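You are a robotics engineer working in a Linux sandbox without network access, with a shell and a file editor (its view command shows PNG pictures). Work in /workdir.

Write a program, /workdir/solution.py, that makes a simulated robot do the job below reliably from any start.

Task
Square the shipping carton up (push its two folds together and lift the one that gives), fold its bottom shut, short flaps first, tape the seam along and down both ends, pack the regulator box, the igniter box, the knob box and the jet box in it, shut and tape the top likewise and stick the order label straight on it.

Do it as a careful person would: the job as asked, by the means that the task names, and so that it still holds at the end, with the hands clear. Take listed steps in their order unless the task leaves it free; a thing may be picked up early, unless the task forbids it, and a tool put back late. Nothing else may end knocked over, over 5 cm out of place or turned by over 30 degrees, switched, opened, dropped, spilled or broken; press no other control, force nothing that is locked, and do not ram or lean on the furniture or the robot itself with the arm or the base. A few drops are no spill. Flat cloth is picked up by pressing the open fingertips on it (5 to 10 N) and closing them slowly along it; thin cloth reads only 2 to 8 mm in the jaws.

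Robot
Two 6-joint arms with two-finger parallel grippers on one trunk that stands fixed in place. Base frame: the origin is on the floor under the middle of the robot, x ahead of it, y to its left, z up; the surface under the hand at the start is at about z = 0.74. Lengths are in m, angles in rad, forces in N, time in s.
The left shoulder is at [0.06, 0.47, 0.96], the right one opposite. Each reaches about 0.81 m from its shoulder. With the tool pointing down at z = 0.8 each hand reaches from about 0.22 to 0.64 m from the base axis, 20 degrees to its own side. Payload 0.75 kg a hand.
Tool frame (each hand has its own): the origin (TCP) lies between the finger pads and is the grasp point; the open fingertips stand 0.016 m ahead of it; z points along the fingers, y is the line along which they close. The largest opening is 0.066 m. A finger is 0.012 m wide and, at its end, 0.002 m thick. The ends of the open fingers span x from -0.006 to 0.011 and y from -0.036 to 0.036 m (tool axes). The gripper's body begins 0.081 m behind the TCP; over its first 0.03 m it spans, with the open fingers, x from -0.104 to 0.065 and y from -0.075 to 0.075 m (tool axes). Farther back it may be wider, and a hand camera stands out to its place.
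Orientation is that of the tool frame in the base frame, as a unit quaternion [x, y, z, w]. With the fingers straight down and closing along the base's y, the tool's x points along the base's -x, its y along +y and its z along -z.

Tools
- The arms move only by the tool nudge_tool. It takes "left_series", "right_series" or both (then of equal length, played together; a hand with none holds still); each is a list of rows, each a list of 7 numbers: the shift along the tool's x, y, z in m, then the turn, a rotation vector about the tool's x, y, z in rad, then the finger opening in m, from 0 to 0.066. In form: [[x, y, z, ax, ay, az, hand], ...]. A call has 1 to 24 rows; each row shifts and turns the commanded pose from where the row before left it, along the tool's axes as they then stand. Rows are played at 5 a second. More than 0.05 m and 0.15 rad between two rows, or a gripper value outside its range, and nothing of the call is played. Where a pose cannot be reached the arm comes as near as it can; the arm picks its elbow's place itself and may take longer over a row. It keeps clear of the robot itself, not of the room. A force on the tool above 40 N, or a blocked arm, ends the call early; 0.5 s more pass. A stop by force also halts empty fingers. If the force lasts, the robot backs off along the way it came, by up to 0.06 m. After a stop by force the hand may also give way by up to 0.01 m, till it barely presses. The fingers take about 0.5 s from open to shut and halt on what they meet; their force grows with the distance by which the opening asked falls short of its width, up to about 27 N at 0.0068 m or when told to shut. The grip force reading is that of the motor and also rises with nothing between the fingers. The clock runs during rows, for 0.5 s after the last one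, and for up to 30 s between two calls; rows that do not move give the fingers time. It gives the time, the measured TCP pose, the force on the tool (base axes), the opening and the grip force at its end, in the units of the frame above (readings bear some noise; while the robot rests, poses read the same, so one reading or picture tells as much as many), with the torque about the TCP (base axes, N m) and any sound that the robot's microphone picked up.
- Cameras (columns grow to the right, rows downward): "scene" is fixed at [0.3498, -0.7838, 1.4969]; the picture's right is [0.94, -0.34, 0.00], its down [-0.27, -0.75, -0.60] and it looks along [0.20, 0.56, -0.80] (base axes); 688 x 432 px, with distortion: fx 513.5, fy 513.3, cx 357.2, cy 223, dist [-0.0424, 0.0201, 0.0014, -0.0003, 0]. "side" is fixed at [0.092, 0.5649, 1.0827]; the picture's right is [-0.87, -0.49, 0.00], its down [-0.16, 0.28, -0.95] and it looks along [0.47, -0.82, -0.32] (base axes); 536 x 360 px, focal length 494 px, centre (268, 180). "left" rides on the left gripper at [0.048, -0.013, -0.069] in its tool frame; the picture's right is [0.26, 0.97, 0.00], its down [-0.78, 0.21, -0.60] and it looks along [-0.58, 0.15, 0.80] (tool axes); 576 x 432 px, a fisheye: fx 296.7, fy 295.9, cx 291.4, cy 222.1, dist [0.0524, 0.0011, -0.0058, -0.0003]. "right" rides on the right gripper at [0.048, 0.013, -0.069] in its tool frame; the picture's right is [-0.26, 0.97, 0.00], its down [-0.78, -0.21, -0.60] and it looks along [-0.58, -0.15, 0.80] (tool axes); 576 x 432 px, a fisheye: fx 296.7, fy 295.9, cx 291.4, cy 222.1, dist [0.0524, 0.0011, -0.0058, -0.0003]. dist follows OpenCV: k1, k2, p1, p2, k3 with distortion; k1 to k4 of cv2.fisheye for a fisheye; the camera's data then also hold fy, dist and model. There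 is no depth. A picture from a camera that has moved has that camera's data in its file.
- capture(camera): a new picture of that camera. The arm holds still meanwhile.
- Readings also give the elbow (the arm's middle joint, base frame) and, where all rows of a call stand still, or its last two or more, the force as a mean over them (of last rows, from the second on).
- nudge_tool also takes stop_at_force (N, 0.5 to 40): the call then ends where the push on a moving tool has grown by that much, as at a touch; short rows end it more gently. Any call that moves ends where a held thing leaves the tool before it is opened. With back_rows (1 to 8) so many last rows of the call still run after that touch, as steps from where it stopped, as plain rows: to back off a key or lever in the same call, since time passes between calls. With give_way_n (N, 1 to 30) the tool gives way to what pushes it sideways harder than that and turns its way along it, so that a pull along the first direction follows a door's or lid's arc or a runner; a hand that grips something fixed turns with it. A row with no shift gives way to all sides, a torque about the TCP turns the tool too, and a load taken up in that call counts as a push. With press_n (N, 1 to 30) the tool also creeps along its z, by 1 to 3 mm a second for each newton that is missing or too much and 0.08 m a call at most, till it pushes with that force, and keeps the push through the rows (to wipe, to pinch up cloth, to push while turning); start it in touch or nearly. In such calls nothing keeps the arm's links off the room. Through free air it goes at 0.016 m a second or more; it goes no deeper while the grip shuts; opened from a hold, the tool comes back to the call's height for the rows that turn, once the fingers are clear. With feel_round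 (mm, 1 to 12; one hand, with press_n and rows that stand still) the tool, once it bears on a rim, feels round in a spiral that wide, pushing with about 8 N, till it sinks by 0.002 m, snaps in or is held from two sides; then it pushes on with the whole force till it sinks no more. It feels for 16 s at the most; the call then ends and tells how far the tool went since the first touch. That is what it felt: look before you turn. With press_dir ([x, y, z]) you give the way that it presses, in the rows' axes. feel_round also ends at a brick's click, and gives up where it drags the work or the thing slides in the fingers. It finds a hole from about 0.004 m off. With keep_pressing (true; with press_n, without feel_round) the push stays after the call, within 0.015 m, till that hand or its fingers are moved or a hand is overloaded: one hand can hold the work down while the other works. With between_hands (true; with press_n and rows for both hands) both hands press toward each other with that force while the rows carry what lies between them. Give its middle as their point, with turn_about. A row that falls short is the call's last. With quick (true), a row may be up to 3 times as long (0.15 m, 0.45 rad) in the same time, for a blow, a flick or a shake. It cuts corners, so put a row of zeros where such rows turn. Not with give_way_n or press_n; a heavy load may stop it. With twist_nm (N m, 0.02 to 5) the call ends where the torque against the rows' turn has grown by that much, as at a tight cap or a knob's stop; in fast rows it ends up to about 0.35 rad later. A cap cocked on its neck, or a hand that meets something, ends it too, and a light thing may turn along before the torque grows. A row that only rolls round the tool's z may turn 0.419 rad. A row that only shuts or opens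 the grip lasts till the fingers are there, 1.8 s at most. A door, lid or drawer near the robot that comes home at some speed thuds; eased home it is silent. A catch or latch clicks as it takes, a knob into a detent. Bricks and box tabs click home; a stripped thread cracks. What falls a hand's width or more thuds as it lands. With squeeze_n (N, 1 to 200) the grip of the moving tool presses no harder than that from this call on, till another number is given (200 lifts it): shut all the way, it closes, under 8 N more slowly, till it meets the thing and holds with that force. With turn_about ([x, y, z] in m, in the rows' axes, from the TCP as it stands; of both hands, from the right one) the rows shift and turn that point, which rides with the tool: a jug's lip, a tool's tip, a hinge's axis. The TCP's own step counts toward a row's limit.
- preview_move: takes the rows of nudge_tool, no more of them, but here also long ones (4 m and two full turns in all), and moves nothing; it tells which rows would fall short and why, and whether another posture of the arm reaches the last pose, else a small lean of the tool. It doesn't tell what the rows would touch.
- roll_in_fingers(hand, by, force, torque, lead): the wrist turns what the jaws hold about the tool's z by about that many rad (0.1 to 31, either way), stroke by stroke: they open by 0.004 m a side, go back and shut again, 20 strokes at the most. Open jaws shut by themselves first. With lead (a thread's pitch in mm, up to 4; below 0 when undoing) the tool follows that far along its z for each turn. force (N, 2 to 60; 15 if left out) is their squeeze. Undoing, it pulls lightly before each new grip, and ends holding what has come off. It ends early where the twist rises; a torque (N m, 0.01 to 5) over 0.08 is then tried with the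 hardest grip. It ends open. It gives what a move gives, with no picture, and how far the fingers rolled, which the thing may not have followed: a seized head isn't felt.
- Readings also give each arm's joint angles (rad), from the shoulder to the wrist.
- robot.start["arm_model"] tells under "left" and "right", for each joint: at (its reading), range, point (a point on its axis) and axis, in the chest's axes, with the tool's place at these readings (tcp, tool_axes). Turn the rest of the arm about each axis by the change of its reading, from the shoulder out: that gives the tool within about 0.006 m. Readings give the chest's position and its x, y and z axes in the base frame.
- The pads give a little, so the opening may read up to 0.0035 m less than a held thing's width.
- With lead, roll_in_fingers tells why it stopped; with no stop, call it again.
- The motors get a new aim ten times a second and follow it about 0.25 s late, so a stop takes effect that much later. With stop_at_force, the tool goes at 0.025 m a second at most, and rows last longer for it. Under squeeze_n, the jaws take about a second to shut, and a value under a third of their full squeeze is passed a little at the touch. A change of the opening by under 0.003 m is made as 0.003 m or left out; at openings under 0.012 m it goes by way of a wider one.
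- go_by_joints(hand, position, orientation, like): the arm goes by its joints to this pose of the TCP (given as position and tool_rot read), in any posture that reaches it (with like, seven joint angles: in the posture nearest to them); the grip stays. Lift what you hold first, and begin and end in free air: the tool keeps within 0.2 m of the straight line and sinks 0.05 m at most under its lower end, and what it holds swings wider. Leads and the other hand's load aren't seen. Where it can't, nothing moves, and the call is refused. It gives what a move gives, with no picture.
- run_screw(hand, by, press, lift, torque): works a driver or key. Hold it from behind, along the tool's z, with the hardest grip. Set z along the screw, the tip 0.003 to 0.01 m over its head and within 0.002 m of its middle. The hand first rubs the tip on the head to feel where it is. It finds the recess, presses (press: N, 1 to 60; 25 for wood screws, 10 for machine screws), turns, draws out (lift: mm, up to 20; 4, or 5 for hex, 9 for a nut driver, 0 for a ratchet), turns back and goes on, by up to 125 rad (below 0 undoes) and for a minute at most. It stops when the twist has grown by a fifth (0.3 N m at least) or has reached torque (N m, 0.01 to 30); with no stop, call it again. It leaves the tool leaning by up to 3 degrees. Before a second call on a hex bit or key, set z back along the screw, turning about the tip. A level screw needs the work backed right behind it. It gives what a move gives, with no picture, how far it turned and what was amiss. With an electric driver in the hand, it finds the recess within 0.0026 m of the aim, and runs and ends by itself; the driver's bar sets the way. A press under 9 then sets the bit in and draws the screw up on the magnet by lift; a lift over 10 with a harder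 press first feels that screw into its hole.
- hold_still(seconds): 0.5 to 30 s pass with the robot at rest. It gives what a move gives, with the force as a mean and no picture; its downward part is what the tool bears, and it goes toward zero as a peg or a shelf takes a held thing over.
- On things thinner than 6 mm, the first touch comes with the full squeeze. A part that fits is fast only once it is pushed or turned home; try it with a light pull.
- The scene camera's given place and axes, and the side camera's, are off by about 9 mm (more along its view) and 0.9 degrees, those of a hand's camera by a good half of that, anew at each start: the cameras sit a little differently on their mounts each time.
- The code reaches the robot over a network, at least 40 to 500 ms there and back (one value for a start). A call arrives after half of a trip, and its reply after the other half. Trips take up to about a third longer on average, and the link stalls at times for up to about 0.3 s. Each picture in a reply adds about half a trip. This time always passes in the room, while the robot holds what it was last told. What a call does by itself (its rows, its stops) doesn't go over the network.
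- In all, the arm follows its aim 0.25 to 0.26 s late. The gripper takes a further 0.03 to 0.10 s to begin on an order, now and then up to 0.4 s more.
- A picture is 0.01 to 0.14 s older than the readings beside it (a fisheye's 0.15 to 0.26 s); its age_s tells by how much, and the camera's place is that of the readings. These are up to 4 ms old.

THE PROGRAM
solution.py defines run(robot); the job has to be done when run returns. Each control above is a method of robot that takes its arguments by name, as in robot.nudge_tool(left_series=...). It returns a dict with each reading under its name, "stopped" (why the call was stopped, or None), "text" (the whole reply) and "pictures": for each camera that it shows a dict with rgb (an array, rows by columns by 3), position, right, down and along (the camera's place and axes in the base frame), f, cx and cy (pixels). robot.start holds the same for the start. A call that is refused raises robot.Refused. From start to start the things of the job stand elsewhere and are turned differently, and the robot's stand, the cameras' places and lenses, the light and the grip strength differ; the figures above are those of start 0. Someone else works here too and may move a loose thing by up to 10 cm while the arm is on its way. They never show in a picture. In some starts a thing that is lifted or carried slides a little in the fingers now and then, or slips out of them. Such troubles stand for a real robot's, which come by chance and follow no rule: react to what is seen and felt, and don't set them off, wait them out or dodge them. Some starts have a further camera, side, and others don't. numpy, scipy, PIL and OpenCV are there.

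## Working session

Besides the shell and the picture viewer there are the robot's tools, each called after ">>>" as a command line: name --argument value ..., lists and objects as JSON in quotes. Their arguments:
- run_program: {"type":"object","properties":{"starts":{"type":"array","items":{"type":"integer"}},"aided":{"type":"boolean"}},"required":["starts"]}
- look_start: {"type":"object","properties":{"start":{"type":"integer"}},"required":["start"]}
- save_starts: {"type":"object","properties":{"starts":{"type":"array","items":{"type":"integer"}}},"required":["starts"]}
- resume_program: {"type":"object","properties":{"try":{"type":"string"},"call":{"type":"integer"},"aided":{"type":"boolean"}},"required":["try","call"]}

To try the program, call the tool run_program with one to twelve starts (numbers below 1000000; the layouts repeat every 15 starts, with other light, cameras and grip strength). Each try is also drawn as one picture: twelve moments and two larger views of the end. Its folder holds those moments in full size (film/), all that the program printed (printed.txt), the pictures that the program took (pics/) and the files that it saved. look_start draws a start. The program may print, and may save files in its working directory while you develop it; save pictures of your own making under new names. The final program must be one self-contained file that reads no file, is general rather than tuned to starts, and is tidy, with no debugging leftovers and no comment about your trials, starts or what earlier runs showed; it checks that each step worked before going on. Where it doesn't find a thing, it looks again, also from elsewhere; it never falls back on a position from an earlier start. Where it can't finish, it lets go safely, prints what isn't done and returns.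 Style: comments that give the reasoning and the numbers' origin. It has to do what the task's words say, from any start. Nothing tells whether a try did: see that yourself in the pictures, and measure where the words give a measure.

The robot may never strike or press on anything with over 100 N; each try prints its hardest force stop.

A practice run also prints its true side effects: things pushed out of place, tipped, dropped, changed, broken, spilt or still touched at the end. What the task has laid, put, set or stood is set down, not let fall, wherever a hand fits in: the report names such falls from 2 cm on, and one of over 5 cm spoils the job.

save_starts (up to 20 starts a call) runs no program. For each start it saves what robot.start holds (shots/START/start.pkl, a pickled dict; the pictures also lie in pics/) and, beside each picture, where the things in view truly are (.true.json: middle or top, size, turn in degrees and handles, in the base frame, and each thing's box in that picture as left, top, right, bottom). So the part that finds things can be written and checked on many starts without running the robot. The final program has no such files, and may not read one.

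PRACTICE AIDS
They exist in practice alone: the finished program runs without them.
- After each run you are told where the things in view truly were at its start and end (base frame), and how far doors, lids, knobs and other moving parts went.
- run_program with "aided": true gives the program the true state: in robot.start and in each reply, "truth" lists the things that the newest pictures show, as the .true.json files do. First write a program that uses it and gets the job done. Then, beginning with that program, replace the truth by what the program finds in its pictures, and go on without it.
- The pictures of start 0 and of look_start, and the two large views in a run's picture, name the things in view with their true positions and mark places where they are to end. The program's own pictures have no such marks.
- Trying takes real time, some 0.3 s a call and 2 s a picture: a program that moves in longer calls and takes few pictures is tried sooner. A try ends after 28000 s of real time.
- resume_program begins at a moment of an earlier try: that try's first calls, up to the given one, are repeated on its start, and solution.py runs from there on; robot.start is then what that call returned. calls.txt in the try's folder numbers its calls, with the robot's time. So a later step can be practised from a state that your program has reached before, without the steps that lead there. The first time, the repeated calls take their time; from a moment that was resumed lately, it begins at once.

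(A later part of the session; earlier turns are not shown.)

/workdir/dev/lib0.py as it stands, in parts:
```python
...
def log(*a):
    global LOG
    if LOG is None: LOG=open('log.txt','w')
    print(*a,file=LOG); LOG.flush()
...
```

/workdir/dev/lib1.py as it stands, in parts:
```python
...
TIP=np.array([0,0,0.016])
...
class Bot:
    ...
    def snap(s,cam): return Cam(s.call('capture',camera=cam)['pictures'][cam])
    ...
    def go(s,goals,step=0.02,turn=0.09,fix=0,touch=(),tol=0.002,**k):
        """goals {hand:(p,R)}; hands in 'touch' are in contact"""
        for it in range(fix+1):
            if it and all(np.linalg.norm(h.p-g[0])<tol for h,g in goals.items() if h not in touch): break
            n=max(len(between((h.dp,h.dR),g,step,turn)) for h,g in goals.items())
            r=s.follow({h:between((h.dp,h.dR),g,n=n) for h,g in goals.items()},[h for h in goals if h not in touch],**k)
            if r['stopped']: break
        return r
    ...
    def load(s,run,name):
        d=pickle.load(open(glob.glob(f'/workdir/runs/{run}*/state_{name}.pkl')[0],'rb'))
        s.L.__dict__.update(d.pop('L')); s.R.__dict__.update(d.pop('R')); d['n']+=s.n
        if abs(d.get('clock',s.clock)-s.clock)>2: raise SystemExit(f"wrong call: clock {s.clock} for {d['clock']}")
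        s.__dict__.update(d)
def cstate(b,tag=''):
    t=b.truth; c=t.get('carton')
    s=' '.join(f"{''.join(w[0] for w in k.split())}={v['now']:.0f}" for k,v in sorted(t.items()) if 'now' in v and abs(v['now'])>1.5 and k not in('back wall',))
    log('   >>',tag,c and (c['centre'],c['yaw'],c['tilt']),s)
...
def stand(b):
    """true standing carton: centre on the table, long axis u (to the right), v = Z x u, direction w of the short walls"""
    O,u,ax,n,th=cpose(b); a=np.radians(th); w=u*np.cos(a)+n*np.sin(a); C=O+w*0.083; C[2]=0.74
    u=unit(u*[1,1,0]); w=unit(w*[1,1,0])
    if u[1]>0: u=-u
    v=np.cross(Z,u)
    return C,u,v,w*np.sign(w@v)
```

View /tmp/m.png

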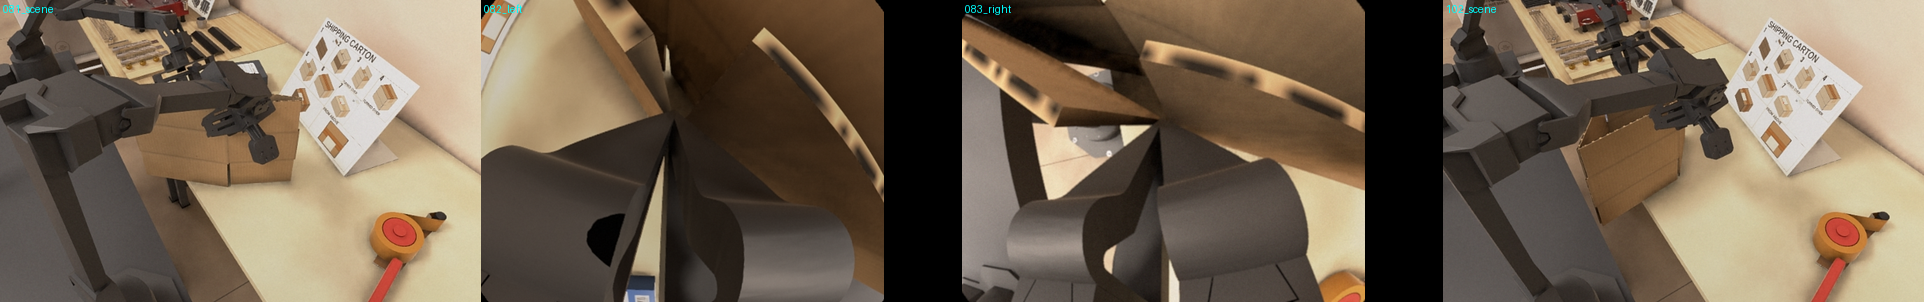

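```bash
cd /workdir; ls; ls dev; cat dev/lib0.py
```

```text
__pycache__
dev
pics
runs
shots
solution.py
start0
L.py
cam0.py
crop
e1.py
e10.py
e11.py
e12.py
e2.py
e3.py
e3b.py
e3c.py
e4.py
e5.py
e6.py
e7.py
e8.py
e9.py
gun0.py
lg
lib0.py
lib1.py
mk
mont.py
pm
import glob, re, numpy as np, cv2, pickle, os, json
from scipy.spatial.transform import Rotation as Rot
np.set_printoptions(precision=4, suppress=True, linewidth=200)
X, Y, Z = np.eye(3)
def unit(v):
    v=np.asarray(v,float); return v/np.linalg.norm(v)
def rot(v): return Rot.from_rotvec(np.asarray(v,float)).as_matrix()
def rotvec(R): return Rot.from_matrix(R).as_rotvec()
def rz(a): return rot(Z*a)
def frame(z, y):
    z=unit(z); y=unit(np.asarray(y,float)-z*np.dot(y,z))
    return np.column_stack([np.cross(y,z),y,z])
DOWN=frame(-Z,Y)
UPPER,FORE,TOOL,BEND=0.3058,0.3000,0.1997,0.196
SH={'left':np.array([0.06,0.47,0.96]),'right':np.array([0.06,-0.47,0.96])}
LIM=np.array([[-3.054,3.054],[-1.815,1.2217],[0.035,3.106],[-3.054,3.054],[-1.8326,2.199],[-3.054,3.054]])
T0=np.column_stack([Z,-Y,X])*1.0
T0=np.column_stack([-Z,Y,X])
def mir(side): return np.array([-1,1,1,-1,1,-1.]) if side=='left' else np.ones(6)
def fk(side,q,full=False):
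    q=np.asarray(q)*mir(side)
    R=rz(q[0]); e=SH[side]+R@rot(Y*(q[1]+BEND))@Z*UPPER
    R=R@rot(Y*(q[1]+q[2]-np.pi/2)); w=e+R[:,0]*FORE
    R=R@rot(X*q[3])@rot(Y*q[4])@rot(X*q[5])
    p=w+R[:,0]*TOOL
    return (p,R@T0,e,w) if full else (p,R@T0)
def ik(side,p,R):
    w=p-R[:,2]*TOOL-SH[side]; d=np.linalg.norm(w)
    if d>UPPER+FORE-1e-3: return []
    q1=np.arctan2(w[1],w[0]); el=np.arctan2(np.hypot(w[0],w[1]),w[2])
    a=np.arccos((UPPER**2+d*d-FORE**2)/(2*UPPER*d)); b=np.arccos((UPPER**2+FORE**2-d*d)/(2*UPPER*FORE))
    q2=el-a-BEND; q3=np.pi-b+BEND
    M=(rz(q1)@rot(Y*(q2+q3-np.pi/2))).T@R@T0.T
    out=[]
    for s in (1,-1):
        q5=s*np.arccos(np.clip(M[0,0],-1,1))
        q4=np.arctan2(s*M[1,0],-s*M[2,0]); q6=np.arctan2(s*M[0,1],s*M[0,2])
        q=np.array([q1,q2,q3,q4,q5,q6])*mir(side)
        if np.all(q>LIM[:,0]) and np.all(q<LIM[:,1]): out.append(q)
    return out
LOG=None
def log(*a):
    global LOG
    if LOG is None: LOG=open('log.txt','w')
    print(*a,file=LOG); LOG.flush()
CAMP={'left':np.array([0.048,-0.013,-0.069]),'right':np.array([0.048,0.013,-0.069])}
CAMR={'left':np.array([[0.26,0.97,0],[-0.78,0.21,-0.6],[-0.58,0.15,0.8]]).T,'right':np.array([[-0.26,0.97,0],[-0.78,-0.21,-0.6],[-0.58,-0.15,0.8]]).T}
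```

```bash
cd /workdir; cat dev/lib1.py; cat dev/e12.py; cat dev/lg dev/pm dev/crop dev/mk
```

```text
OPEN=0.066
TIP=np.array([0,0,0.016])
def band(side,q):
    p,R,e,w=fk(side,q,True); r=lambda a:np.hypot(*(a-SH[side])[:2]); load=(r(p)+r(w))/2
    mid=np.array([0,0.2+3.2*(load-0.39),-0.1,0,0.15,0]); half=np.array([0.17,1.0+1.4*(load-0.39),0.45,0.2,0.25,0.22])
    return np.radians(np.array([mid-half,mid+half]))
def between(a,b,step=0.02,turn=0.09,n=None):
    (p0,R0),(p,R)=a,b; p=np.asarray(p,float); w=rotvec(R0.T@R)
    if n is None: n=max(1,int(np.ceil(np.linalg.norm(p-p0)/step)),int(np.ceil(np.linalg.norm(w)/turn)))
    return [(p0+(p-p0)*i/n,R0@rot(w*i/n)) for i in range(1,n+1)]
class Hand:
    def __init__(s,side): s.side=side; s.way=np.zeros(6,int); s.grip=OPEN
    def read(s,r):
        k=s.side
        s.p=np.array(r[k+'_position']); s.R=Rot.from_quat(r[k+'_tool_rot']).as_matrix()
        s.F=np.array(r.get(k+'_mean force',r[k+'_contact_force'])); s.M=np.array(r[k+'_moment']); s.gap=r[k+'_finger_gap']; s.gf=r[k+'_gripper_force']
        s.q=np.delete(r[k+'_joint angles'],2); q=s.near(s.p,s.R,s.q)
        if q is not None and np.abs(q-s.q).max()<0.01: s.q=q
    def near(s,p,R,q0=None):
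        q0=s.q if q0 is None else q0
        c=ik(s.side,np.asarray(p,float),R)
        return min(c,key=lambda q:np.abs(q-q0).sum()) if c else None
    def here(s): s.dp,s.dR,s.qd=s.p.copy(),s.R.copy(),s.q.copy()
    def sync(s): s.cp,s.cR=s.p.copy(),s.R.copy(); s.here()
    def settle(s,q0):
        """after a move in free air: joints that moved lie at the edge of their friction band"""
        qc=s.near(s.cp,s.cR); B=band(s.side,s.q)
        if qc is not None:
            e=np.clip(s.q-qc,B[0],B[1]); edge=B[s.way,np.arange(6)]
            e=np.where((s.q-q0)*(1-2*s.way)>0.006,edge,e)
            s.cp,s.cR=fk(s.side,s.q-e)
        s.here()
    def commands(s,path):
        out=[]; p0,R0=s.cp,s.cR; bad=None
        for p,R in path:
            qd=s.near(p,R,s.qd)
            if qd is None: bad=p; pc,Rc=p,R
            else:
                if np.abs(qd-s.qd).max()>0.6: log('JUMP',s.side,qd,s.qd)
                d=qd-s.qd; m=np.abs(d)>0.0015; s.way=np.where(m,(d<0).astype(int),s.way); s.qd=np.where(m,qd,s.qd)
                pc,Rc=fk(s.side,qd-band(s.side,qd)[s.way,np.arange(6)])
            n=np.linalg.norm(pc-p0)
            if n>0.049: pc=p0+(pc-p0)*0.049/n
            w=rotvec(R0.T@Rc); n=np.linalg.norm(w)
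            if n>0.148: Rc=R0@rot(w*0.148/n)
            out.append((pc,Rc)); p0,R0=pc,Rc
        s.dp,s.dR=np.asarray(p,float),R
        if bad is not None: log('UNREACHABLE',s.side,bad)
        return out
class Bot:
    def __init__(s,robot):
        s.robot=robot; s.n=0; s.L=Hand('left'); s.R=Hand('right'); s.truth={}; s.mem={}
        r=robot.start
        if 'left_position' not in r: r=robot.hold_still(seconds=0.5); s.n+=1
        s.take(r)
        for h in (s.L,s.R): h.sync()
    def take(s,r):
        if 'left_position' in r: s.L.read(r); s.R.read(r); s.clock=r['clock']
        if 'truth' in r: s.truth={t['name'].replace('shipping carton ','').replace('shipping ',''):t for t in r['truth']}
        s.last=r
    def call(s,name,**k):
        r=getattr(s.robot,name)(**k); s.n+=1; s.take(r); return r
    def snap(s,cam): return Cam(s.call('capture',camera=cam)['pictures'][cam])
    def follow(s,paths,free=(),**k):
        """paths: {hand: [(p,R),...]}; hands in 'free' touch nothing"""
        n=max(len(v) for v in paths.values())+1
        cmd={h:h.commands(v+[v[-1]]*(n-len(v))) for h,v in paths.items()}
        q0={h:h.q.copy() for h in paths}
        for i in range(0,n,24):
            a={}; ends={}; m=min(24,n-i)
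            for h in (s.L,s.R):
                p0,R0=h.cp,h.cR; rows=[]
                for p,R in (cmd[h][i:i+24] if h in cmd else [(p0,R0)]*m):
                    rows.append([*map(float,R0.T@(p-p0)),*map(float,rotvec(R0.T@R)),float(h.grip)] if h in cmd else [0.]*6+[float(h.grip)]); p0,R0=p,R
                a[h.side+'_series']=rows; ends[h]=(h.cp,p0,R0)
            r=s.call('nudge_tool',**a,**k)
            for h in paths: h.cp,h.cR=ends[h][1:]
            extra=[l[:150] for l in r['text'].split('\n') if not l.startswith(('left_','right_','chest','clock','left joints','right joints','stops so'))]
            if r['stopped']: break
        for h in paths: log(s.n,h.side[0],h.p.round(3),'miss',((h.p-h.dp)*1000).round(),np.degrees(rotvec(h.R@h.dR.T)).round(),'F',h.F.round(),'g',round(h.gap*1000,1),*extra); extra=[]
        if r['stopped']:
            for h in (s.L,s.R):
                if "row's line" in r['text']:
                    if h not in cmd: continue
                    j=min(int(re.search(r'in row (\d+)',r['text']).group(1))-1+i,n-1)
                    p0=ends[h][0] if j==i else cmd[h][j-1][0]; d=cmd[h][j][0]-p0
                    h.cp=p0+d*((h.p-p0)@d)/(d@d) if d@d>1e-10 else p0; h.cR=cmd[h][j][1]; h.here()
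                else: h.sync()
        else:
            for h in free: h.settle(q0[h])
        return r
    def go(s,goals,step=0.02,turn=0.09,fix=0,touch=(),tol=0.002,**k):
        """goals {hand:(p,R)}; hands in 'touch' are in contact"""
        for it in range(fix+1):
            if it and all(np.linalg.norm(h.p-g[0])<tol for h,g in goals.items() if h not in touch): break
            n=max(len(between((h.dp,h.dR),g,step,turn)) for h,g in goals.items())
            r=s.follow({h:between((h.dp,h.dR),g,n=n) for h,g in goals.items()},[h for h in goals if h not in touch],**k)
            if r['stopped']: break
        return r
    def shift(s,h,d,touch=False,**k): return s.go({h:(h.dp+d,h.dR)},touch=[h] if touch else (),**k)
    def jaws(s,grips,rows=3,**k):
        for h,g in grips.items(): h.grip=g
        r=s.call('nudge_tool',**{h.side+'_series':[[0.]*6+[float(h.grip)]]*rows for h in (s.L,s.R)},**k)
        log(s.n,'jaws',*[(h.side[0],round(h.gap*1000,1),h.gf) for h in grips],r['stopped'] or '')
    def joints(s,h,p,R,like=None):
        k={}; q0=h.q.copy()
        if like is not None: k['like']=[float(v) for v in np.insert(like,2,0)]
        r=s.call('go_by_joints',hand=h.side,position=[float(v) for v in p],orientation=[float(v) for v in Rot.from_matrix(R).as_quat()],**k)
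        h.cp,h.cR=np.array(p,float),R; h.here(); h.way=(h.q<q0).astype(int)
        log(s.n,'joints',h.side,h.p,h.q,r['stopped'])
        return r
    def save(s,name):
        d={k:v for k,v in s.__dict__.items() if k not in('robot','last')}
        pickle.dump(dict(d,L=s.L.__dict__,R=s.R.__dict__),open(f'state_{name}.pkl','wb')); log('SAVED',name,'clock',s.clock)
    def load(s,run,name):
        d=pickle.load(open(glob.glob(f'/workdir/runs/{run}*/state_{name}.pkl')[0],'rb'))
        s.L.__dict__.update(d.pop('L')); s.R.__dict__.update(d.pop('R')); d['n']+=s.n
        if abs(d.get('clock',s.clock)-s.clock)>2: raise SystemExit(f"wrong call: clock {s.clock} for {d['clock']}")
        s.__dict__.update(d)
def cstate(b,tag=''):
    t=b.truth; c=t.get('carton')
    s=' '.join(f"{''.join(w[0] for w in k.split())}={v['now']:.0f}" for k,v in sorted(t.items()) if 'now' in v and abs(v['now'])>1.5 and k not in('back wall',))
    log('   >>',tag,c and (c['centre'],c['yaw'],c['tilt']),s)
def aim(side,cam,target,up):
    al=unit(np.array(target)-cam); dn=unit(-np.array(up,float)+al*np.dot(up,al))
    C=np.column_stack([np.cross(dn,al),dn,al]); U,_,V=np.linalg.svd(CAMR[side]); R=C@(U@V).T
    return np.array(cam)-R@CAMP[side],R
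def at(P,R,t): return (np.asarray(P,float)-R@np.asarray(t,float),R)
def cframe(b):
    c=b.truth['carton']; a=np.radians(c['yaw']); u=np.array([np.cos(a),np.sin(a),0]); return np.array([*c['centre'][:2],0.74]),u,np.cross(Z,u)
def wall(b):
    for k in('left wall','right wall'):
        if k in b.truth: return b.truth[k]['now']
    return 180-b.truth['back wall']['now']
def chain(side,poses,margin=0.05):
    """joint paths that run through all poses without a jump"""
    out=[]
    for q in ik(side,*poses[0]):
        qs=[q]
        for p,R in poses[1:]:
            c=ik(side,p,R)
            if not c: break
            q=min(c,key=lambda k:np.abs(k-q).sum())
            if np.abs(q-qs[-1]).max()>0.9: break
            qs.append(q)
        else:
            if np.all(np.array(qs)>LIM[:,0]+margin) and np.all(np.array(qs)<LIM[:,1]-margin): out.append(np.array(qs))
    return out
def cpose(b):
    """true carton: front wall centre, axes u, v (to the top), n (inward), wall angle"""
    t=b.truth; v=u=None
    for k in('left wall','right wall','back wall'):
        if k in t: v=-unit(t[k]['axis'])
    for k,s in(('front bottom flap',-1),('front top flap',1),('back bottom flap',1),('back top flap',-1)):
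        if k in t: u=s*unit(t[k]['axis'])
    u=unit(u-v*(u@v)); return np.array(t['carton']['centre']),u,v,np.cross(u,v),wall(b)
def stand(b):
    """true standing carton: centre on the table, long axis u (to the right), v = Z x u, direction w of the short walls"""
    O,u,ax,n,th=cpose(b); a=np.radians(th); w=u*np.cos(a)+n*np.sin(a); C=O+w*0.083; C[2]=0.74
    u=unit(u*[1,1,0]); w=unit(w*[1,1,0])
    if u[1]>0: u=-u
    v=np.cross(Z,u)
    return C,u,v,w*np.sign(w@v)
def run(robot):
    b=Bot(robot); b.load('026','b'); L,R=b.L,b.R; L.grip=R.grip=0
    C,u,v,w=stand(b); log(C,u,v,w); zh=0.876+0.047
    def pose(s,f,r=0.066,tau=32,out=0):
        o=unit(np.cross(w,Z))*s; o=unit(o+u*s*min(1,f/60)*3); f=np.radians(f); t=np.radians(tau)
        P=C*[1,1,0]+Z*zh+u*s*0.116+r*(Z*np.cos(f)-o*np.sin(f))+(0.006+out)*(o*np.cos(f)+Z*np.sin(f))
        return at(P,frame(-u*s*np.sin(t)-Z*np.cos(t),v*s),TIP)
    for h,s in((L,-1),(R,1)):
        p,Rr=pose(s,0,out=0.03); ch=chain(h.side,[(p+Z*0.06,Rr)]+[pose(s,f) for f in range(0,130,10)]); log(h.q,[(c[0].round(1),c[-1].round(1)) for c in ch])
        b.joints(h,p+Z*0.06,Rr,like=min(ch,key=lambda c:np.abs(c[0]-h.q).sum())[0])
    b.go({L:pose(-1,0,out=0.012),R:pose(1,0,out=0.012)},fix=1); cstate(b); b.save('a')
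    def fold(f0,f1):
        fs=np.linspace(f0,f1,int(abs(f1-f0)/4)+2)
        b.follow({h:[pose(s,f,tau=np.interp(f,[90,130],[32,22])) for f in fs] for h,s in((L,-1),(R,1))}); cstate(b,f1)
    for f0,f1 in((0,30),(30,60),(60,90)): fold(f0,f1)
    b.snap('scene'); b.snap('left'); b.snap('right')
    for f0,f1 in((90,50),(50,20),(20,90),(90,125),(125,70),(70,35),(35,125),(125,35),(35,125),(125,35)): fold(f0,f1)
    b.snap('scene'); b.save('b')
#!/usr/bin/env python3
import sys,glob,re,os
d=os.environ.get('RUN') and glob.glob('/workdir/runs/'+os.environ['RUN']+'*')[0] or sorted(glob.glob('/workdir/runs/*'))[-1]
calls=[(int(l.split()[0]),float(l.split()[1]),l.split()[3]) for l in open(d+'/calls.txt') if re.match(r'\d+ [\d.]+ s',l)]
for l in open(d+'/log.txt'):
    m=re.match(r'SAVED (\S+) clock ([\d.]+)',l)
    if m: l=f"SAVED {m[1]} {os.path.basename(d)} call {min((c for c in calls if c[2]!='capture'),key=lambda c:abs(c[1]-float(m[2])))[0]}"
    l=re.sub(r' +',' ',l.rstrip()).replace('[ ','[').replace(' ]',']').replace('. ',' ').replace('.]',']').replace('-0 ','0 ').replace('-0]','0]')
    if re.search(sys.argv[1] if len(sys.argv)>1 else '.',l): print(l[:int(sys.argv[2]) if len(sys.argv)>2 else 200])
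#!/bin/bash
# pm cols scale [pattern]: montage of the last run's own pictures
cd /workdir/runs; cd $(ls | tail -1); /workdir/dev/mont.py $1 $2 $(ls pics/*.png | grep -v '/000_' | grep -E "${3:-.}" | tail -n ${4:-100})
#!/usr/bin/env python3
# crop cols scale pattern x0 y0 x1 y1 [n]: cropped montage of the last run's pictures
import sys,glob,re,cv2,numpy as np,os
cols=int(sys.argv[1]); sc=float(sys.argv[2]); x0,y0,x1,y1=map(int,sys.argv[4:8])
d=os.environ.get('RUN') and glob.glob('/workdir/runs/'+os.environ['RUN']+'*')[0] or sorted(glob.glob('/workdir/runs/*'))[-1]
fs=[f for f in sorted(glob.glob(d+'/pics/*.png')) if '/000_' not in f and re.search(sys.argv[3],os.path.basename(f))]
if len(sys.argv)>8: fs=fs[-int(sys.argv[8]):]
ims=[]
for f in fs:
    im=cv2.resize(cv2.imread(f)[y0:y1,x0:x1],None,fx=sc,fy=sc,interpolation=cv2.INTER_CUBIC); cv2.putText(im,os.path.basename(f)[:-4],(2,12),0,0.4,(255,255,0)); ims.append(im)
while len(ims)%cols: ims.append(ims[0]*0)
m=np.vstack([np.hstack(ims[i:i+cols]) for i in range(0,len(ims),cols)]); cv2.imwrite('/tmp/m.png',m); print(m.shape)
#!/bin/bash
cd /workdir/dev; cat "$@" > ../solution.py; python3 -m py_compile ../solution.py
```

```bash
cd /workdir; cat dev/e3.py dev/e3b.py dev/e9.py; cat dev/gun0.py dev/e7.py; cat dev/cam0.py; cat shots/8/pics/*scene.true.json | head -c 5000
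```

```text
def run(robot):
    b=Bot(robot); L,R=b.L,b.R
    c=b.truth['carton']; a=np.radians(c['yaw']); u=np.array([np.cos(a),np.sin(a),0]); v=np.cross(Z,u); O=np.array([*c['centre'][:2],0.74])
    b.mem.update(u=u,v=v,O=O)
    def RL(t): t=np.radians(t); return frame(-Z*np.cos(t)+u*np.sin(t),-u)
    def RR(t): t=np.radians(t); return frame(-Z*np.cos(t)-u*np.sin(t),-u)
    PL=O-u*0.14; PR=O+u*0.305
    gl=lambda P,t,g=0.066:at(P,RL(t),[0,g/2+0.001,0.016])
    gr=lambda P,t,g=0.0:at(P,RR(t),[0,-g/2,0.016])
    R.grip=0
    b.go({L:gl(PL+Z*0.12,30),R:gr(PR+Z*0.12,5)},step=0.03)
    b.go({L:gl(PL+Z*0.012,30),R:gr(PR+Z*0.012,5)},fix=1)
    b.go({L:gl(PL-Z*0.003,30),R:gr(PR+Z*0.002,5)},touch=[L,R],step=0.004)
    b.save('a')
    for i in range(12):
        b.go({L:(L.dp+u*0.004,L.dR),R:(R.dp-u*0.005,R.dR)},touch=[L,R]); cstate(b)
        if i==4: b.snap('left'); b.snap('right')
        if b.last['stopped']: break
    b.snap('left'); b.snap('right')
def run(robot):
    b=Bot(robot); b.load('011','a'); L,R=b.L,b.R; u=b.mem['u']
    def RL(t): t=np.radians(t); return frame(-Z*np.cos(t)+u*np.sin(t),-u)
    b.go({L:(L.dp+u*0.016,L.dR),R:(R.dp-u*0.015,R.dR)},touch=[L,R],step=0.004)
    b.go({R:(R.dp-u*0.03,R.dR)},touch=[R],step=0.004)
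    P0=R.p.copy(); PL=L.dp+L.dR@[0,0.034,0.016]
    def arc(t,sq):
        t=np.radians(t); return (P0+0.17*(u*(np.cos(t)-1)+Z*(np.sin(t)-np.sin(np.radians(2))))-u*sq,R.dR)
    b.follow({R:[arc(t,0.028-0.001*max(0,t-8)) for t in np.arange(3,25,1.0)]}); cstate(b)
    for g,t in ((0.055,33),(0.044,36),(0.033,40),(0.022,44),(0.011,48),(0.0,52)):
        L.grip=g; b.go({L:at(PL,RL(t),[0,g/2+0.001,0.016])},touch=[L],step=0.003)
    cstate(b); b.save('b')
    for t0 in (25,45,65,80):
        b.follow({R:[arc(t,0.008) for t in np.arange(t0,t0+(20 if t0<60 else 15)+0.1,2.0)]}); cstate(b)
    b.snap('scene'); b.snap('side'); b.save('c')
    b.follow({R:[arc(t,0.0) for t in np.arange(95,50,-3.0)]}); cstate(b)
    b.shift(R,u*0.03+Z*0.03); cstate(b)
    b.call('hold_still',seconds=10); cstate(b); b.snap('scene');
def run(robot):
    b=Bot(robot); L,R=b.L,b.R; L.grip=0; R.grip=0.05
    O,u,v,n,th=cpose(b); log(O,u,v,n,th); a=np.radians(th); w=u*np.cos(a)+n*np.sin(a)
    b.shift(L,-u*0.02+Z*0.12); b.shift(L,-u*0.15+Z*0.1); b.shift(R,Z*0.14+u*0.05)
    P=O+w*0.168-v*0.118; C=O+w*0.084; best=None
    pit=np.radians(22)
    for yaw in (25,35,15):
      for s in (1,-1):
        k=np.radians(yaw); R0=frame(v*np.cos(k)-u*np.sin(k),s*n)
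        def pose(f,lift=0.03):
            M=rot(-u*np.radians(f)); c=C.copy(); c[:2]+=(np.array([0.41,-0.12])-C[:2])*f/90
            low=min((M@(q-C))[2] for q in (O+v*0.136,O-v*0.136,O+v*0.136+w*0.168))
            c[2]=0.742-low+lift*np.sin(np.radians(2*f))
            return c+M@(P-C),rot(-u*max(pit,np.radians(f)))@R0
        path=[pose(f) for f in np.arange(0,90.1,3)]; R1=path[0][1]
        pre=[(P-R1[:,2]*0.05+Z*0.1,R1),(P-R1[:,2]*0.05,R1)]
        ch=chain('right',pre+path); log(yaw,s,R0[:,0],[(c[0].round(1),c[-1].round(1)) for c in ch])
        if ch and best is None: best=(ch[0],pre,path)
    ch,pre,path=best
    b.joints(R,*pre[0],like=ch[0]); b.go({R:pre[1]},fix=1); b.go({R:path[0]},step=0.01,fix=1); cstate(b); b.jaws({R:0.015}); R.grip=0; b.snap('scene')
    for i in range(0,30,6):
        b.follow({R:path[i+1:i+7]}); cstate(b)
        if i==12: b.snap('scene')
    b.snap('scene'); b.save('a'); b.jaws({R:0.03}); cstate(b); b.go({R:(R.dp-R.dR[:,2]*0.07,R.dR)}); b.snap('scene'); cstate(b); log(cpose(b)); b.save('b')
ROLLER=np.array([0.142,-0.038,0.0])
def gun_grip(tilt=35,a=-0.06,c=-0.004,flip=True):
    t=np.radians(tilt); return np.array([a,-0.02,c]),frame([np.sin(t),0,-np.cos(t)],[0,-1 if flip else 1,0])
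def gun_tool(G,P,RG):
    """tool pose for roller centre P and gun axes RG"""
    return P+RG@(G[0]-ROLLER),RG@G[1]
def gun_axes(t,lean):
    f=np.radians(lean); a=-Z*np.cos(f)-t*np.sin(f); bb=-t*np.cos(f)+Z*np.sin(f); return np.column_stack([a,bb,np.cross(a,bb)])
def look(b,h,cam,target,up=(0,0,-1)):
    p,R=aim(h.side,np.array(cam,float),target,up); return p,R
def gstate(b,P,RG):
    g=b.truth.get('red tape gun'); 
    if g: log('   gun',g['centre'],g['foot_top_z'],'err',((np.array(g['centre'])-(P-RG@ROLLER))*1000).round(),[k for k in b.truth if 'tape' in k and 'gun' not in k])
def run(robot):
    b=Bot(robot); L,R=b.L,b.R
    C=np.array([0.61,-0.595,0.769]); RG=rz(np.radians(18)); G=gun_grip(); b.mem['G']=G
    p,Rt=C+RG@G[0],RG@G[1]; log(ik('right',p,Rt))
    b.go({R:(np.array([0.42,-0.5,1.0]),DOWN)})
    b.joints(R,p+Z*0.12,Rt); R.grip=0.05
    b.go({R:(p+Z*0.05,Rt)},fix=1); b.snap('right'); log(b.truth.get('red tape gun'))
    b.go({R:(p,Rt)},step=0.01,fix=1); b.jaws({R:0}); b.snap('right'); log(b.truth.get('red tape gun'))
    b.shift(R,Z*0.12,step=0.01); b.snap('right'); log(b.truth.get('red tape gun')); b.save('a')
    t=Y; P=np.array([0.46,-0.42,0.90]); RG1=gun_axes(t,20)
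    p1,R1=gun_tool(G,P,RG1); log(ik('right',p1,R1))
    b.shift(R,Z*0.15)
    for f in np.linspace(0,1,6): log(between((R.dp,R.dR),(p1,R1),n=5)[int(f*4.9)][0],[q.round(1) for q in ik('right',*between((R.dp,R.dR),(p1,R1),n=5)[int(f*4.9)])])
    b.joints(R,p1,R1); b.go({R:(p1,R1)},fix=1); b.snap('scene'); b.snap('right'); log(b.truth.get('red tape gun'),P-RG1@ROLLER); b.save('b')
class Cam:
    def __init__(s,d):
        s.rgb=d.get('rgb'); s.p=np.array(d['position'],float)
        U,_,V=np.linalg.svd(np.column_stack([d['right'],d['down'],d['along']])); s.R=U@V
        s.f=np.array([d['f'],d.get('fy',d['f'])]); s.c=np.array([d['cx'],d['cy']],float)
        s.dist=np.array(d.get('dist',np.zeros(5)),float); s.fish=d.get('model')=='fisheye'
    def bend(s,v):
        if s.fish:
            r=np.hypot(v[...,0],v[...,1])+1e-12; t=np.arctan2(r,v[...,2]); k=s.dist; t2=np.minimum(t*t,2.2)
            return v[...,:2]*(t*(1+t2*(k[0]+t2*(k[1]+t2*(k[2]+t2*k[3]))))/r)[...,None]
        z=np.maximum(v[...,2],1e-3); x,y=v[...,0]/z,v[...,1]/z; k1,k2,p1,p2,k3=s.dist; r2=np.minimum(x*x+y*y,1.5)
        g=1+r2*(k1+r2*(k2+r2*k3))
        return np.stack([x*g+2*p1*x*y+p2*(r2+2*x*x),y*g+p1*(r2+2*y*y)+2*p2*x*y],-1)
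    def pix(s,P): return s.bend((np.asarray(P,float)-s.p)@s.R)*s.f+s.c
    def ray(s,uv):
        m=(np.asarray(uv,float)-s.c)/s.f; a=m.copy()
        def vec(a):
            if s.fish:
                t=np.linalg.norm(a,axis=-1,keepdims=True)+1e-12
                return np.concatenate([a*np.sin(t)/t,np.cos(t)],-1)
            v=np.concatenate([a,np.ones_like(a[...,:1])],-1); return v/np.linalg.norm(v,axis=-1,keepdims=True)
        for _ in range(12): a=a+(m-s.bend(vec(a)))*0.9
        return vec(a)@s.R.T
    def hit(s,uv,z):
        d=s.ray(uv); return s.p+d*((z-s.p[2])/d[...,2:])
    def top(s,x0,x1,y0,y1,z,res):
        xs=np.arange(x1,x0,-res); ys=np.arange(y1,y0,-res)
        P=np.stack(np.broadcast_arrays(xs[:,None],ys[None,:],z),-1); uv=s.pix(P).astype(np.float32)
        return cv2.remap(s.rgb,uv[...,0],uv[...,1],cv2.INTER_CUBIC)
def loadcam(f):
    f=f[:-4] if f.endswith('.png') else f
    d=json.load(open(f+'.json')); d['rgb']=cv2.imread(f+'.png')[...,::-1].copy(); return Cam(d)
{"time_s": 0.0, "things": [{"name": "shipping carton", "centre": [0.439, -0.166, 0.742], "size": [0.24, 0.101, 0.004], "yaw": -84.0, "tilt": 0, "foot_top_z": [0.74, 0.743]}, {"name": "regulator box", "centre": [0.401, 0.112, 0.759], "size": [0.055, 0.09, 0.038], "yaw": -75.0, "tilt": 0, "foot_top_z": [0.74, 0.778], "box": [232, 145, 280, 186]}, {"name": "shipping carton inside", "top": [0.395, -0.171, 0.828], "size": [0.228, 0.158], "yaw": -84.0}, {"name": "igniter box", "centre": [0.501, 0.209, 0.755], "size": [0.045, 0.085, 0.03], "yaw": 177.0, "tilt": 0, "foot_top_z": [0.74, 0.77], "box": [263, 120, 293, 149]}, {"name": "knob box", "centre": [0.501, 0.091, 0.759], "size": [0.052, 0.052, 0.038], "yaw": -97.0, "tilt": 0, "foot_top_z": [0.74, 0.778], "box": [285, 142, 314, 171]}, {"name":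 "jet box", "centre": [0.434, 0.291, 0.753], "size": [0.04, 0.05, 0.026], "yaw": -87.0, "tilt": 0, "foot_top_z": [0.74, 0.766], "box": [228, 114, 254, 136]}, {"name": "order label", "centre": [0.668, 0.168, 0.815], "size": [0.076, 0.114, 0.0], "yaw": -108.0, "tilt": 0, "foot_top_z": [0.814, 0.816], "box": [323, 90, 370, 112]}, {"name": "shipping carton left wall", "centre": [0.436, -0.132, 0.749], "moves": "turns", "axis": [-1.0, -0.1, 0.0], "pivot": [0.444, -0.216, 0.75], "now": 2.0, "shut_open": [90.0, 0.0], "box": [279, 197, 366, 264]}, {"name": "shipping carton left bottom flap", "centre": [0.346, -0.14, 0.749], "handles": [[0.314, -0.171, 0.75]], "moves": "turns", "axis": [0.1, -0.99, 0.03], "pivot": [0.389, -0.136, 0.749], "now": 0.0, "shut_open": [90.0, 0.0], "box": [244, 216, 326, 286]}, {"name": "shipping carton front bottom flap", "centre": [0.346, -0.176, 0.742], "handles": [[0.307, -0.14, 0.742]], "moves": "turns", "axis": [-0.1, 1.0, 0.0], "pivot": [0.389, -0.172, 0.742], "now": 0.0, "shut_open": [90.0, 0.0], "box": [242, 236, 323, 316]}, {"name": "shipping carton left top flap", "centre": [0.525, -0.123, 0.749], "handles": [[0.56, -0.119, 0.749]], "moves": "turns", "axis": [-0.1, 0.99, -0.03], "pivot": [0.482, -0.127, 0.749], "now": 0.0, "shut_open": [90.0, 0.0], "box": [318, 182, 398, 240]}, {"name": "shipping carton back wall", "centre": [0.456, -0.336, 0.752], "moves": "turns", "axis": [-1.0, -0.1, 0.0], "pivot": [0.468, -0.455, 0.75], "now": 178.0, "shut_open": [90.0, 0.0], "box": [324, 240, 456, 358]}, {"name": "shipping carton front top flap", "centre": [0.532, -0.157, 0.742], "handles": [[0.567, -0.154, 0.742]], "moves": "turns", "axis": [0.1, -1.0, 0.0], "pivot": [0.489, -0.161, 0.742], "now": 0.0, "shut_open": [90.0, 0.0], "box": [352, 183, 399, 241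]}, {"name": "shipping carton back bottom flap", "centre": [0.363, -0.345, 0.752], "handles": [[0.332, -0.387, 0.752]], "moves": "turns", "axis": [0.1, -1.0, 0.0], "pivot": [0.406, -0.341, 0.752], "now": 0.0, "shut_open": [90.0, 0.0], "box": [286, 265, 410, 387]}, {"name": "shipping carton right wall", "centre": [0.459, -0.371, 0.745], "moves": "turns", "axis": [-1.0, -0.1, 0.0], "pivot": [0.451, -0.286, 0.743], "now": 2.0, "shut_open": [90.0, 0.0], "box": [413, 327, 454, 357]}, {"name": "shipping carton right bottom flap", "centre": [0.37, -0.379, 0.745], "handles": [[0.333, -0.356, 0.744]], "moves": "turns", "axis": [-0.1, 0.99, -0.03], "pivot": [0.413, -0.375, 0.745], "now": -0.0, "shut_open": [90.0, 0.0], "box": [370, 356, 410, 387]}]}
```

View /workdir/start0/pics/000_scene.png

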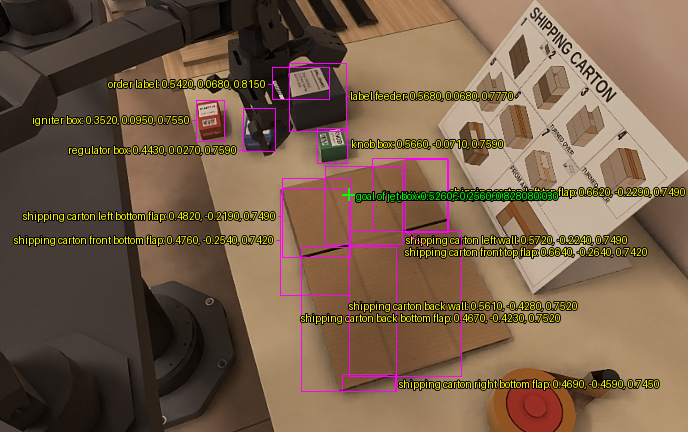

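```bash
cd /workdir/dev; ./lg . 170 | head -24; cat > e13.py <<'E'
def run(robot):
    b=Bot(robot); b.load('028','a'); L,R=b.L,b.R
    C,u,v,w=stand(b); log(C,u,v,w)
    def rel(): 
        C1,u1,v1,w1=stand(b)
        log('      tips',*[(np.array([u,v,Z])@(h.p+h.R@TIP-C)*1000).round() for h in(L,R)],'C',(np.array([u,v])@(C1-C)*1000).round())
    b.snap('left'); b.snap('right'); rel()
    for i in range(12):
        b.go({L:(L.dp+u*0.003,L.dR),R:(R.dp-u*0.003,R.dR)},touch=[L,R]); cstate(b); rel()
        if i in(5,9): b.snap('left'); b.snap('right')
E
./mk lib0.py cam0.py lib1.py e13.py
```

```text
[0.3903 -0.1709 0.74] [0.0499 -0.9988 0] [0.9988 0.0499 0] [0.9914 -0.1312 0]
[0.4739 0.2017 1.9135 1.1392 0.8173 -0.157] [(array([0.9, 0.5, 0.9, 0.3, 1.3, 2.4]), array([1 , 0.9, 0.8, 0.3, 1 , 2.5])), (array([0.9, 0.5, 0.9, -2.8, -1.3, -0.7]), arra
21 joints left [0.3894 -0.0094 1.0546] [0.8562 0.5161 0.9411 0.3503 1.2645 2.4421] None
[0.3278 0.317 1.2684 0.5934 1.4054 1.7753] [(array([0.1, -0.1, 1.7, 0.6, 1.5, 1.6]), array([0.4, 0.2, 2 , 0.7, 0.9, 1.5])), (array([0.1, -0.1, 1.7, -2.6, -1.5, -1.6]), ar
22 joints right [0.3959 -0.329 1.0517] [0.1031 -0.0294 1.7353 0.562 1.453 1.5614] None
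23 l [0.386 -0.028 0.988] miss [-1 1 -15] [1 1 0] F [2 -2 3] g 0.0
23 r [0.393 -0.314 0.994] miss [-1 -1 -9] [0 1 0] F [1 0 3] g 0.0
24 l [0.386 -0.03 1.007] miss [-1 -1 5] [0 0 0] F [0 0 -3] g 0.0
24 r [0.394 -0.312 1.004] miss [0 1 1] [0 0 0] F [1 0 -4] g 0.0
 >> ([0.308, -0.16, 0.876], -87.0, 90) lw=80 rw=80
SAVED a 028_start8 call 55
25 l [0.385 -0.074 0.996] miss [2 1 0] [0 0 0] F [-7 10 -1] g 0.0
25 r [0.398 -0.269 0.996] miss [1 -2 -1] [0 0 0] F [-4 -3 0] g 0.0
 >> 30 ([0.295, -0.167, 0.876], -46.0, 90) lbf=3 lw=43 rbf=4 rw=43
26 l [0.385 -0.101 0.983] miss [1 0 8] [-1 -1 0] F [-7 11 2] g 0.0
26 r [0.399 -0.244 0.978] miss [3 -3 3] [0 0 -1] F [3 -4 8] g 0.0
 >> 60 ([0.308, -0.152, 0.876], -40.0, 90) lbf=3 lw=26 rbf=2 rw=26
27 l [0.384 -0.114 0.953] miss [-1 -1 11] [-1 -1 0] F [1 1 10] g 0.0
27 r [0.402 -0.232 0.951] miss [6 -2 9] [1 -2 -1] F [3 -4 12] g 0.0
 >> 90 ([0.315, -0.135, 0.876], -43.0, 90) bbf=-4 btf=-3 fbf=-4 ftf=-4 lbf=5 lw=16 rbf=5 rw=16
31 l [0.385 -0.093 0.981] miss [1 1 -2] [0 0 0] F [7 -9 1] g 0.0
31 r [0.398 -0.251 0.983] miss [2 -2 -1] [0 0 0] F [2 0 -4] g 0.0
 >> 50 ([0.303, -0.163, 0.909], -39.0, 93) bbf=-2 fbf=-2 lbf=4 lw=30 rbf=3 rw=30
32 l [0.384 -0.063 1.001] miss [1 1 0] [0 0 0] F [8 -10 1] g 0.0
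```

>>> resume_program --try "028_start8" --call 55 --aided true

```text
start 8: the program ran to its end; ended at 117 s after 18 calls; force stops 0; side effects: spares left bottom is still touched; spares right bottom is still touched; picture: runs/029_start8/film.png
truly, at the start (base frame, m): shipping carton middle [0.439, -0.166, 0.742], turned -84.0 degrees; regulator box middle [0.401, 0.112, 0.759], turned -75.0 degrees; shipping carton inside top [0.395, -0.171, 0.828], turned -84.0 degrees; igniter box middle [0.501, 0.209, 0.755], turned 177.0 degrees; knob box middle [0.501, 0.091, 0.759], turned -97.0 degrees; jet box middle [0.434, 0.291, 0.753], turned -87.0 degrees; order label middle [0.668, 0.168, 0.815], turned -108.0 degrees; shipping carton left wall middle [0.436, -0.132, 0.749], turned to 2.0 degrees (shut 90.0, open 0.0); shipping carton left bottom flap middle [0.346, -0.14, 0.749], turned to 0.0 degrees (shut 90.0, open 0.0); shipping carton front bottom flap middle [0.346, -0.176, 0.742], turned to 0.0 degrees (shut 90.0, open 0.0); shipping carton left top flap middle [0.525, -0.123, 0.749], turned to 0.0 degrees (shut 90.0, open 0.0); shipping carton back wall middle [0.456, -0.336, 0.752], turned to 178.0 degrees (shut 90.0, open 0.0); shipping carton front top flap middle [0.532, -0.157, 0.742], turned to 0.0 degrees (shut 90.0, open 0.0); shipping carton back bottom flap middle [0.363, -0.345, 0.752], turned to 0.0 degrees (shut 90.0, open 0.0); shipping carton right wall middle [0.459, -0.371, 0.745], turned to 2.0 degrees (shut 90.0, open 0.0); shipping carton right bottom flap middle [0.37, -0.379, 0.745], turned to -0.0 degrees (shut 90.0, open 0.0)
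truly, at the end (base frame, m): shipping carton middle [0.298, -0.163, 0.876], turned -54.0 degrees; regulator box middle [0.395, 0.129, 0.759], turned -79.0 degrees; shipping carton inside top [0.368, -0.112, 0.921], turned -54.0 degrees; igniter box middle [0.501, 0.209, 0.755], turned 177.0 degrees; knob box middle [0.501, 0.091, 0.759], turned -97.0 degrees; jet box middle [0.434, 0.291, 0.753], turned -87.0 degrees; order label middle [0.668, 0.168, 0.815], turned -108.0 degrees; shipping carton right bottom flap middle [0.455, -0.266, 0.966], turned to 4.2 degrees (shut 90.0, open 0.0); shipping carton left bottom flap middle [0.313, -0.075, 0.966], turned to 4.7 degrees (shut 90.0, open 0.0); shipping carton back bottom flap middle [0.471, -0.176, 0.97], turned to -1.1 degrees (shut 90.0, open 0.0); shipping carton front bottom flap middle [0.297, -0.164, 0.97], turned to -1.3 degrees (shut 90.0, open 0.0); shipping carton right wall middle [0.455, -0.269, 0.876], turned to 48.5 degrees (shut 90.0, open 0.0); shipping carton left wall middle [0.313, -0.071, 0.876], turned to 48.5 degrees (shut 90.0, open 0.0); shipping carton back wall middle [0.47, -0.177, 0.876], turned to 131.5 degrees (shut 90.0, open 0.0); shipping carton right top flap middle [0.455, -0.268, 0.787], turned to 0.4 degrees (shut 90.0, open 0.0); shipping carton left top flap middle [0.313, -0.071, 0.787], turned to -0.0 degrees (shut 90.0, open 0.0)
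truly, parts that move: shipping carton left wall turns from 90 (shut) to 0 (open) degrees: 2 at the start, 2 to 79.6 on the way, 48.5 at the end; shipping carton left bottom flap turns from 90 (shut) to 0 (open) degrees: 0 at the start, 0 to 8.6 on the way, 4.7 at the end; shipping carton front bottom flap turns from 90 (shut) to 0 (open) degrees: 0 at the start, -1.3 to 0.6 on the way, -1.3 at the end; shipping carton left top flap turns from 90 (shut) to 0 (open) degrees: 0 at the start, 0 to 0 on the way, -0 at the end; shipping carton back wall turns from 90 (shut) to 0 (open) degrees: 178 at the start, 100.4 to 178 on the way, 131.5 at the end; shipping carton front top flap turns from 90 (shut) to 0 (open) degrees: 0 at the start, 0 to 0 on the way, 0 at the end; shipping carton back bottom flap turns from 90 (shut) to 0 (open) degrees: 0 at the start, -1.1 to 0 on the way, -1.1 at the end; shipping carton right wall turns from 90 (shut) to 0 (open) degrees: 2 at the start, 2 to 79.6 on the way, 48.5 at the end
```

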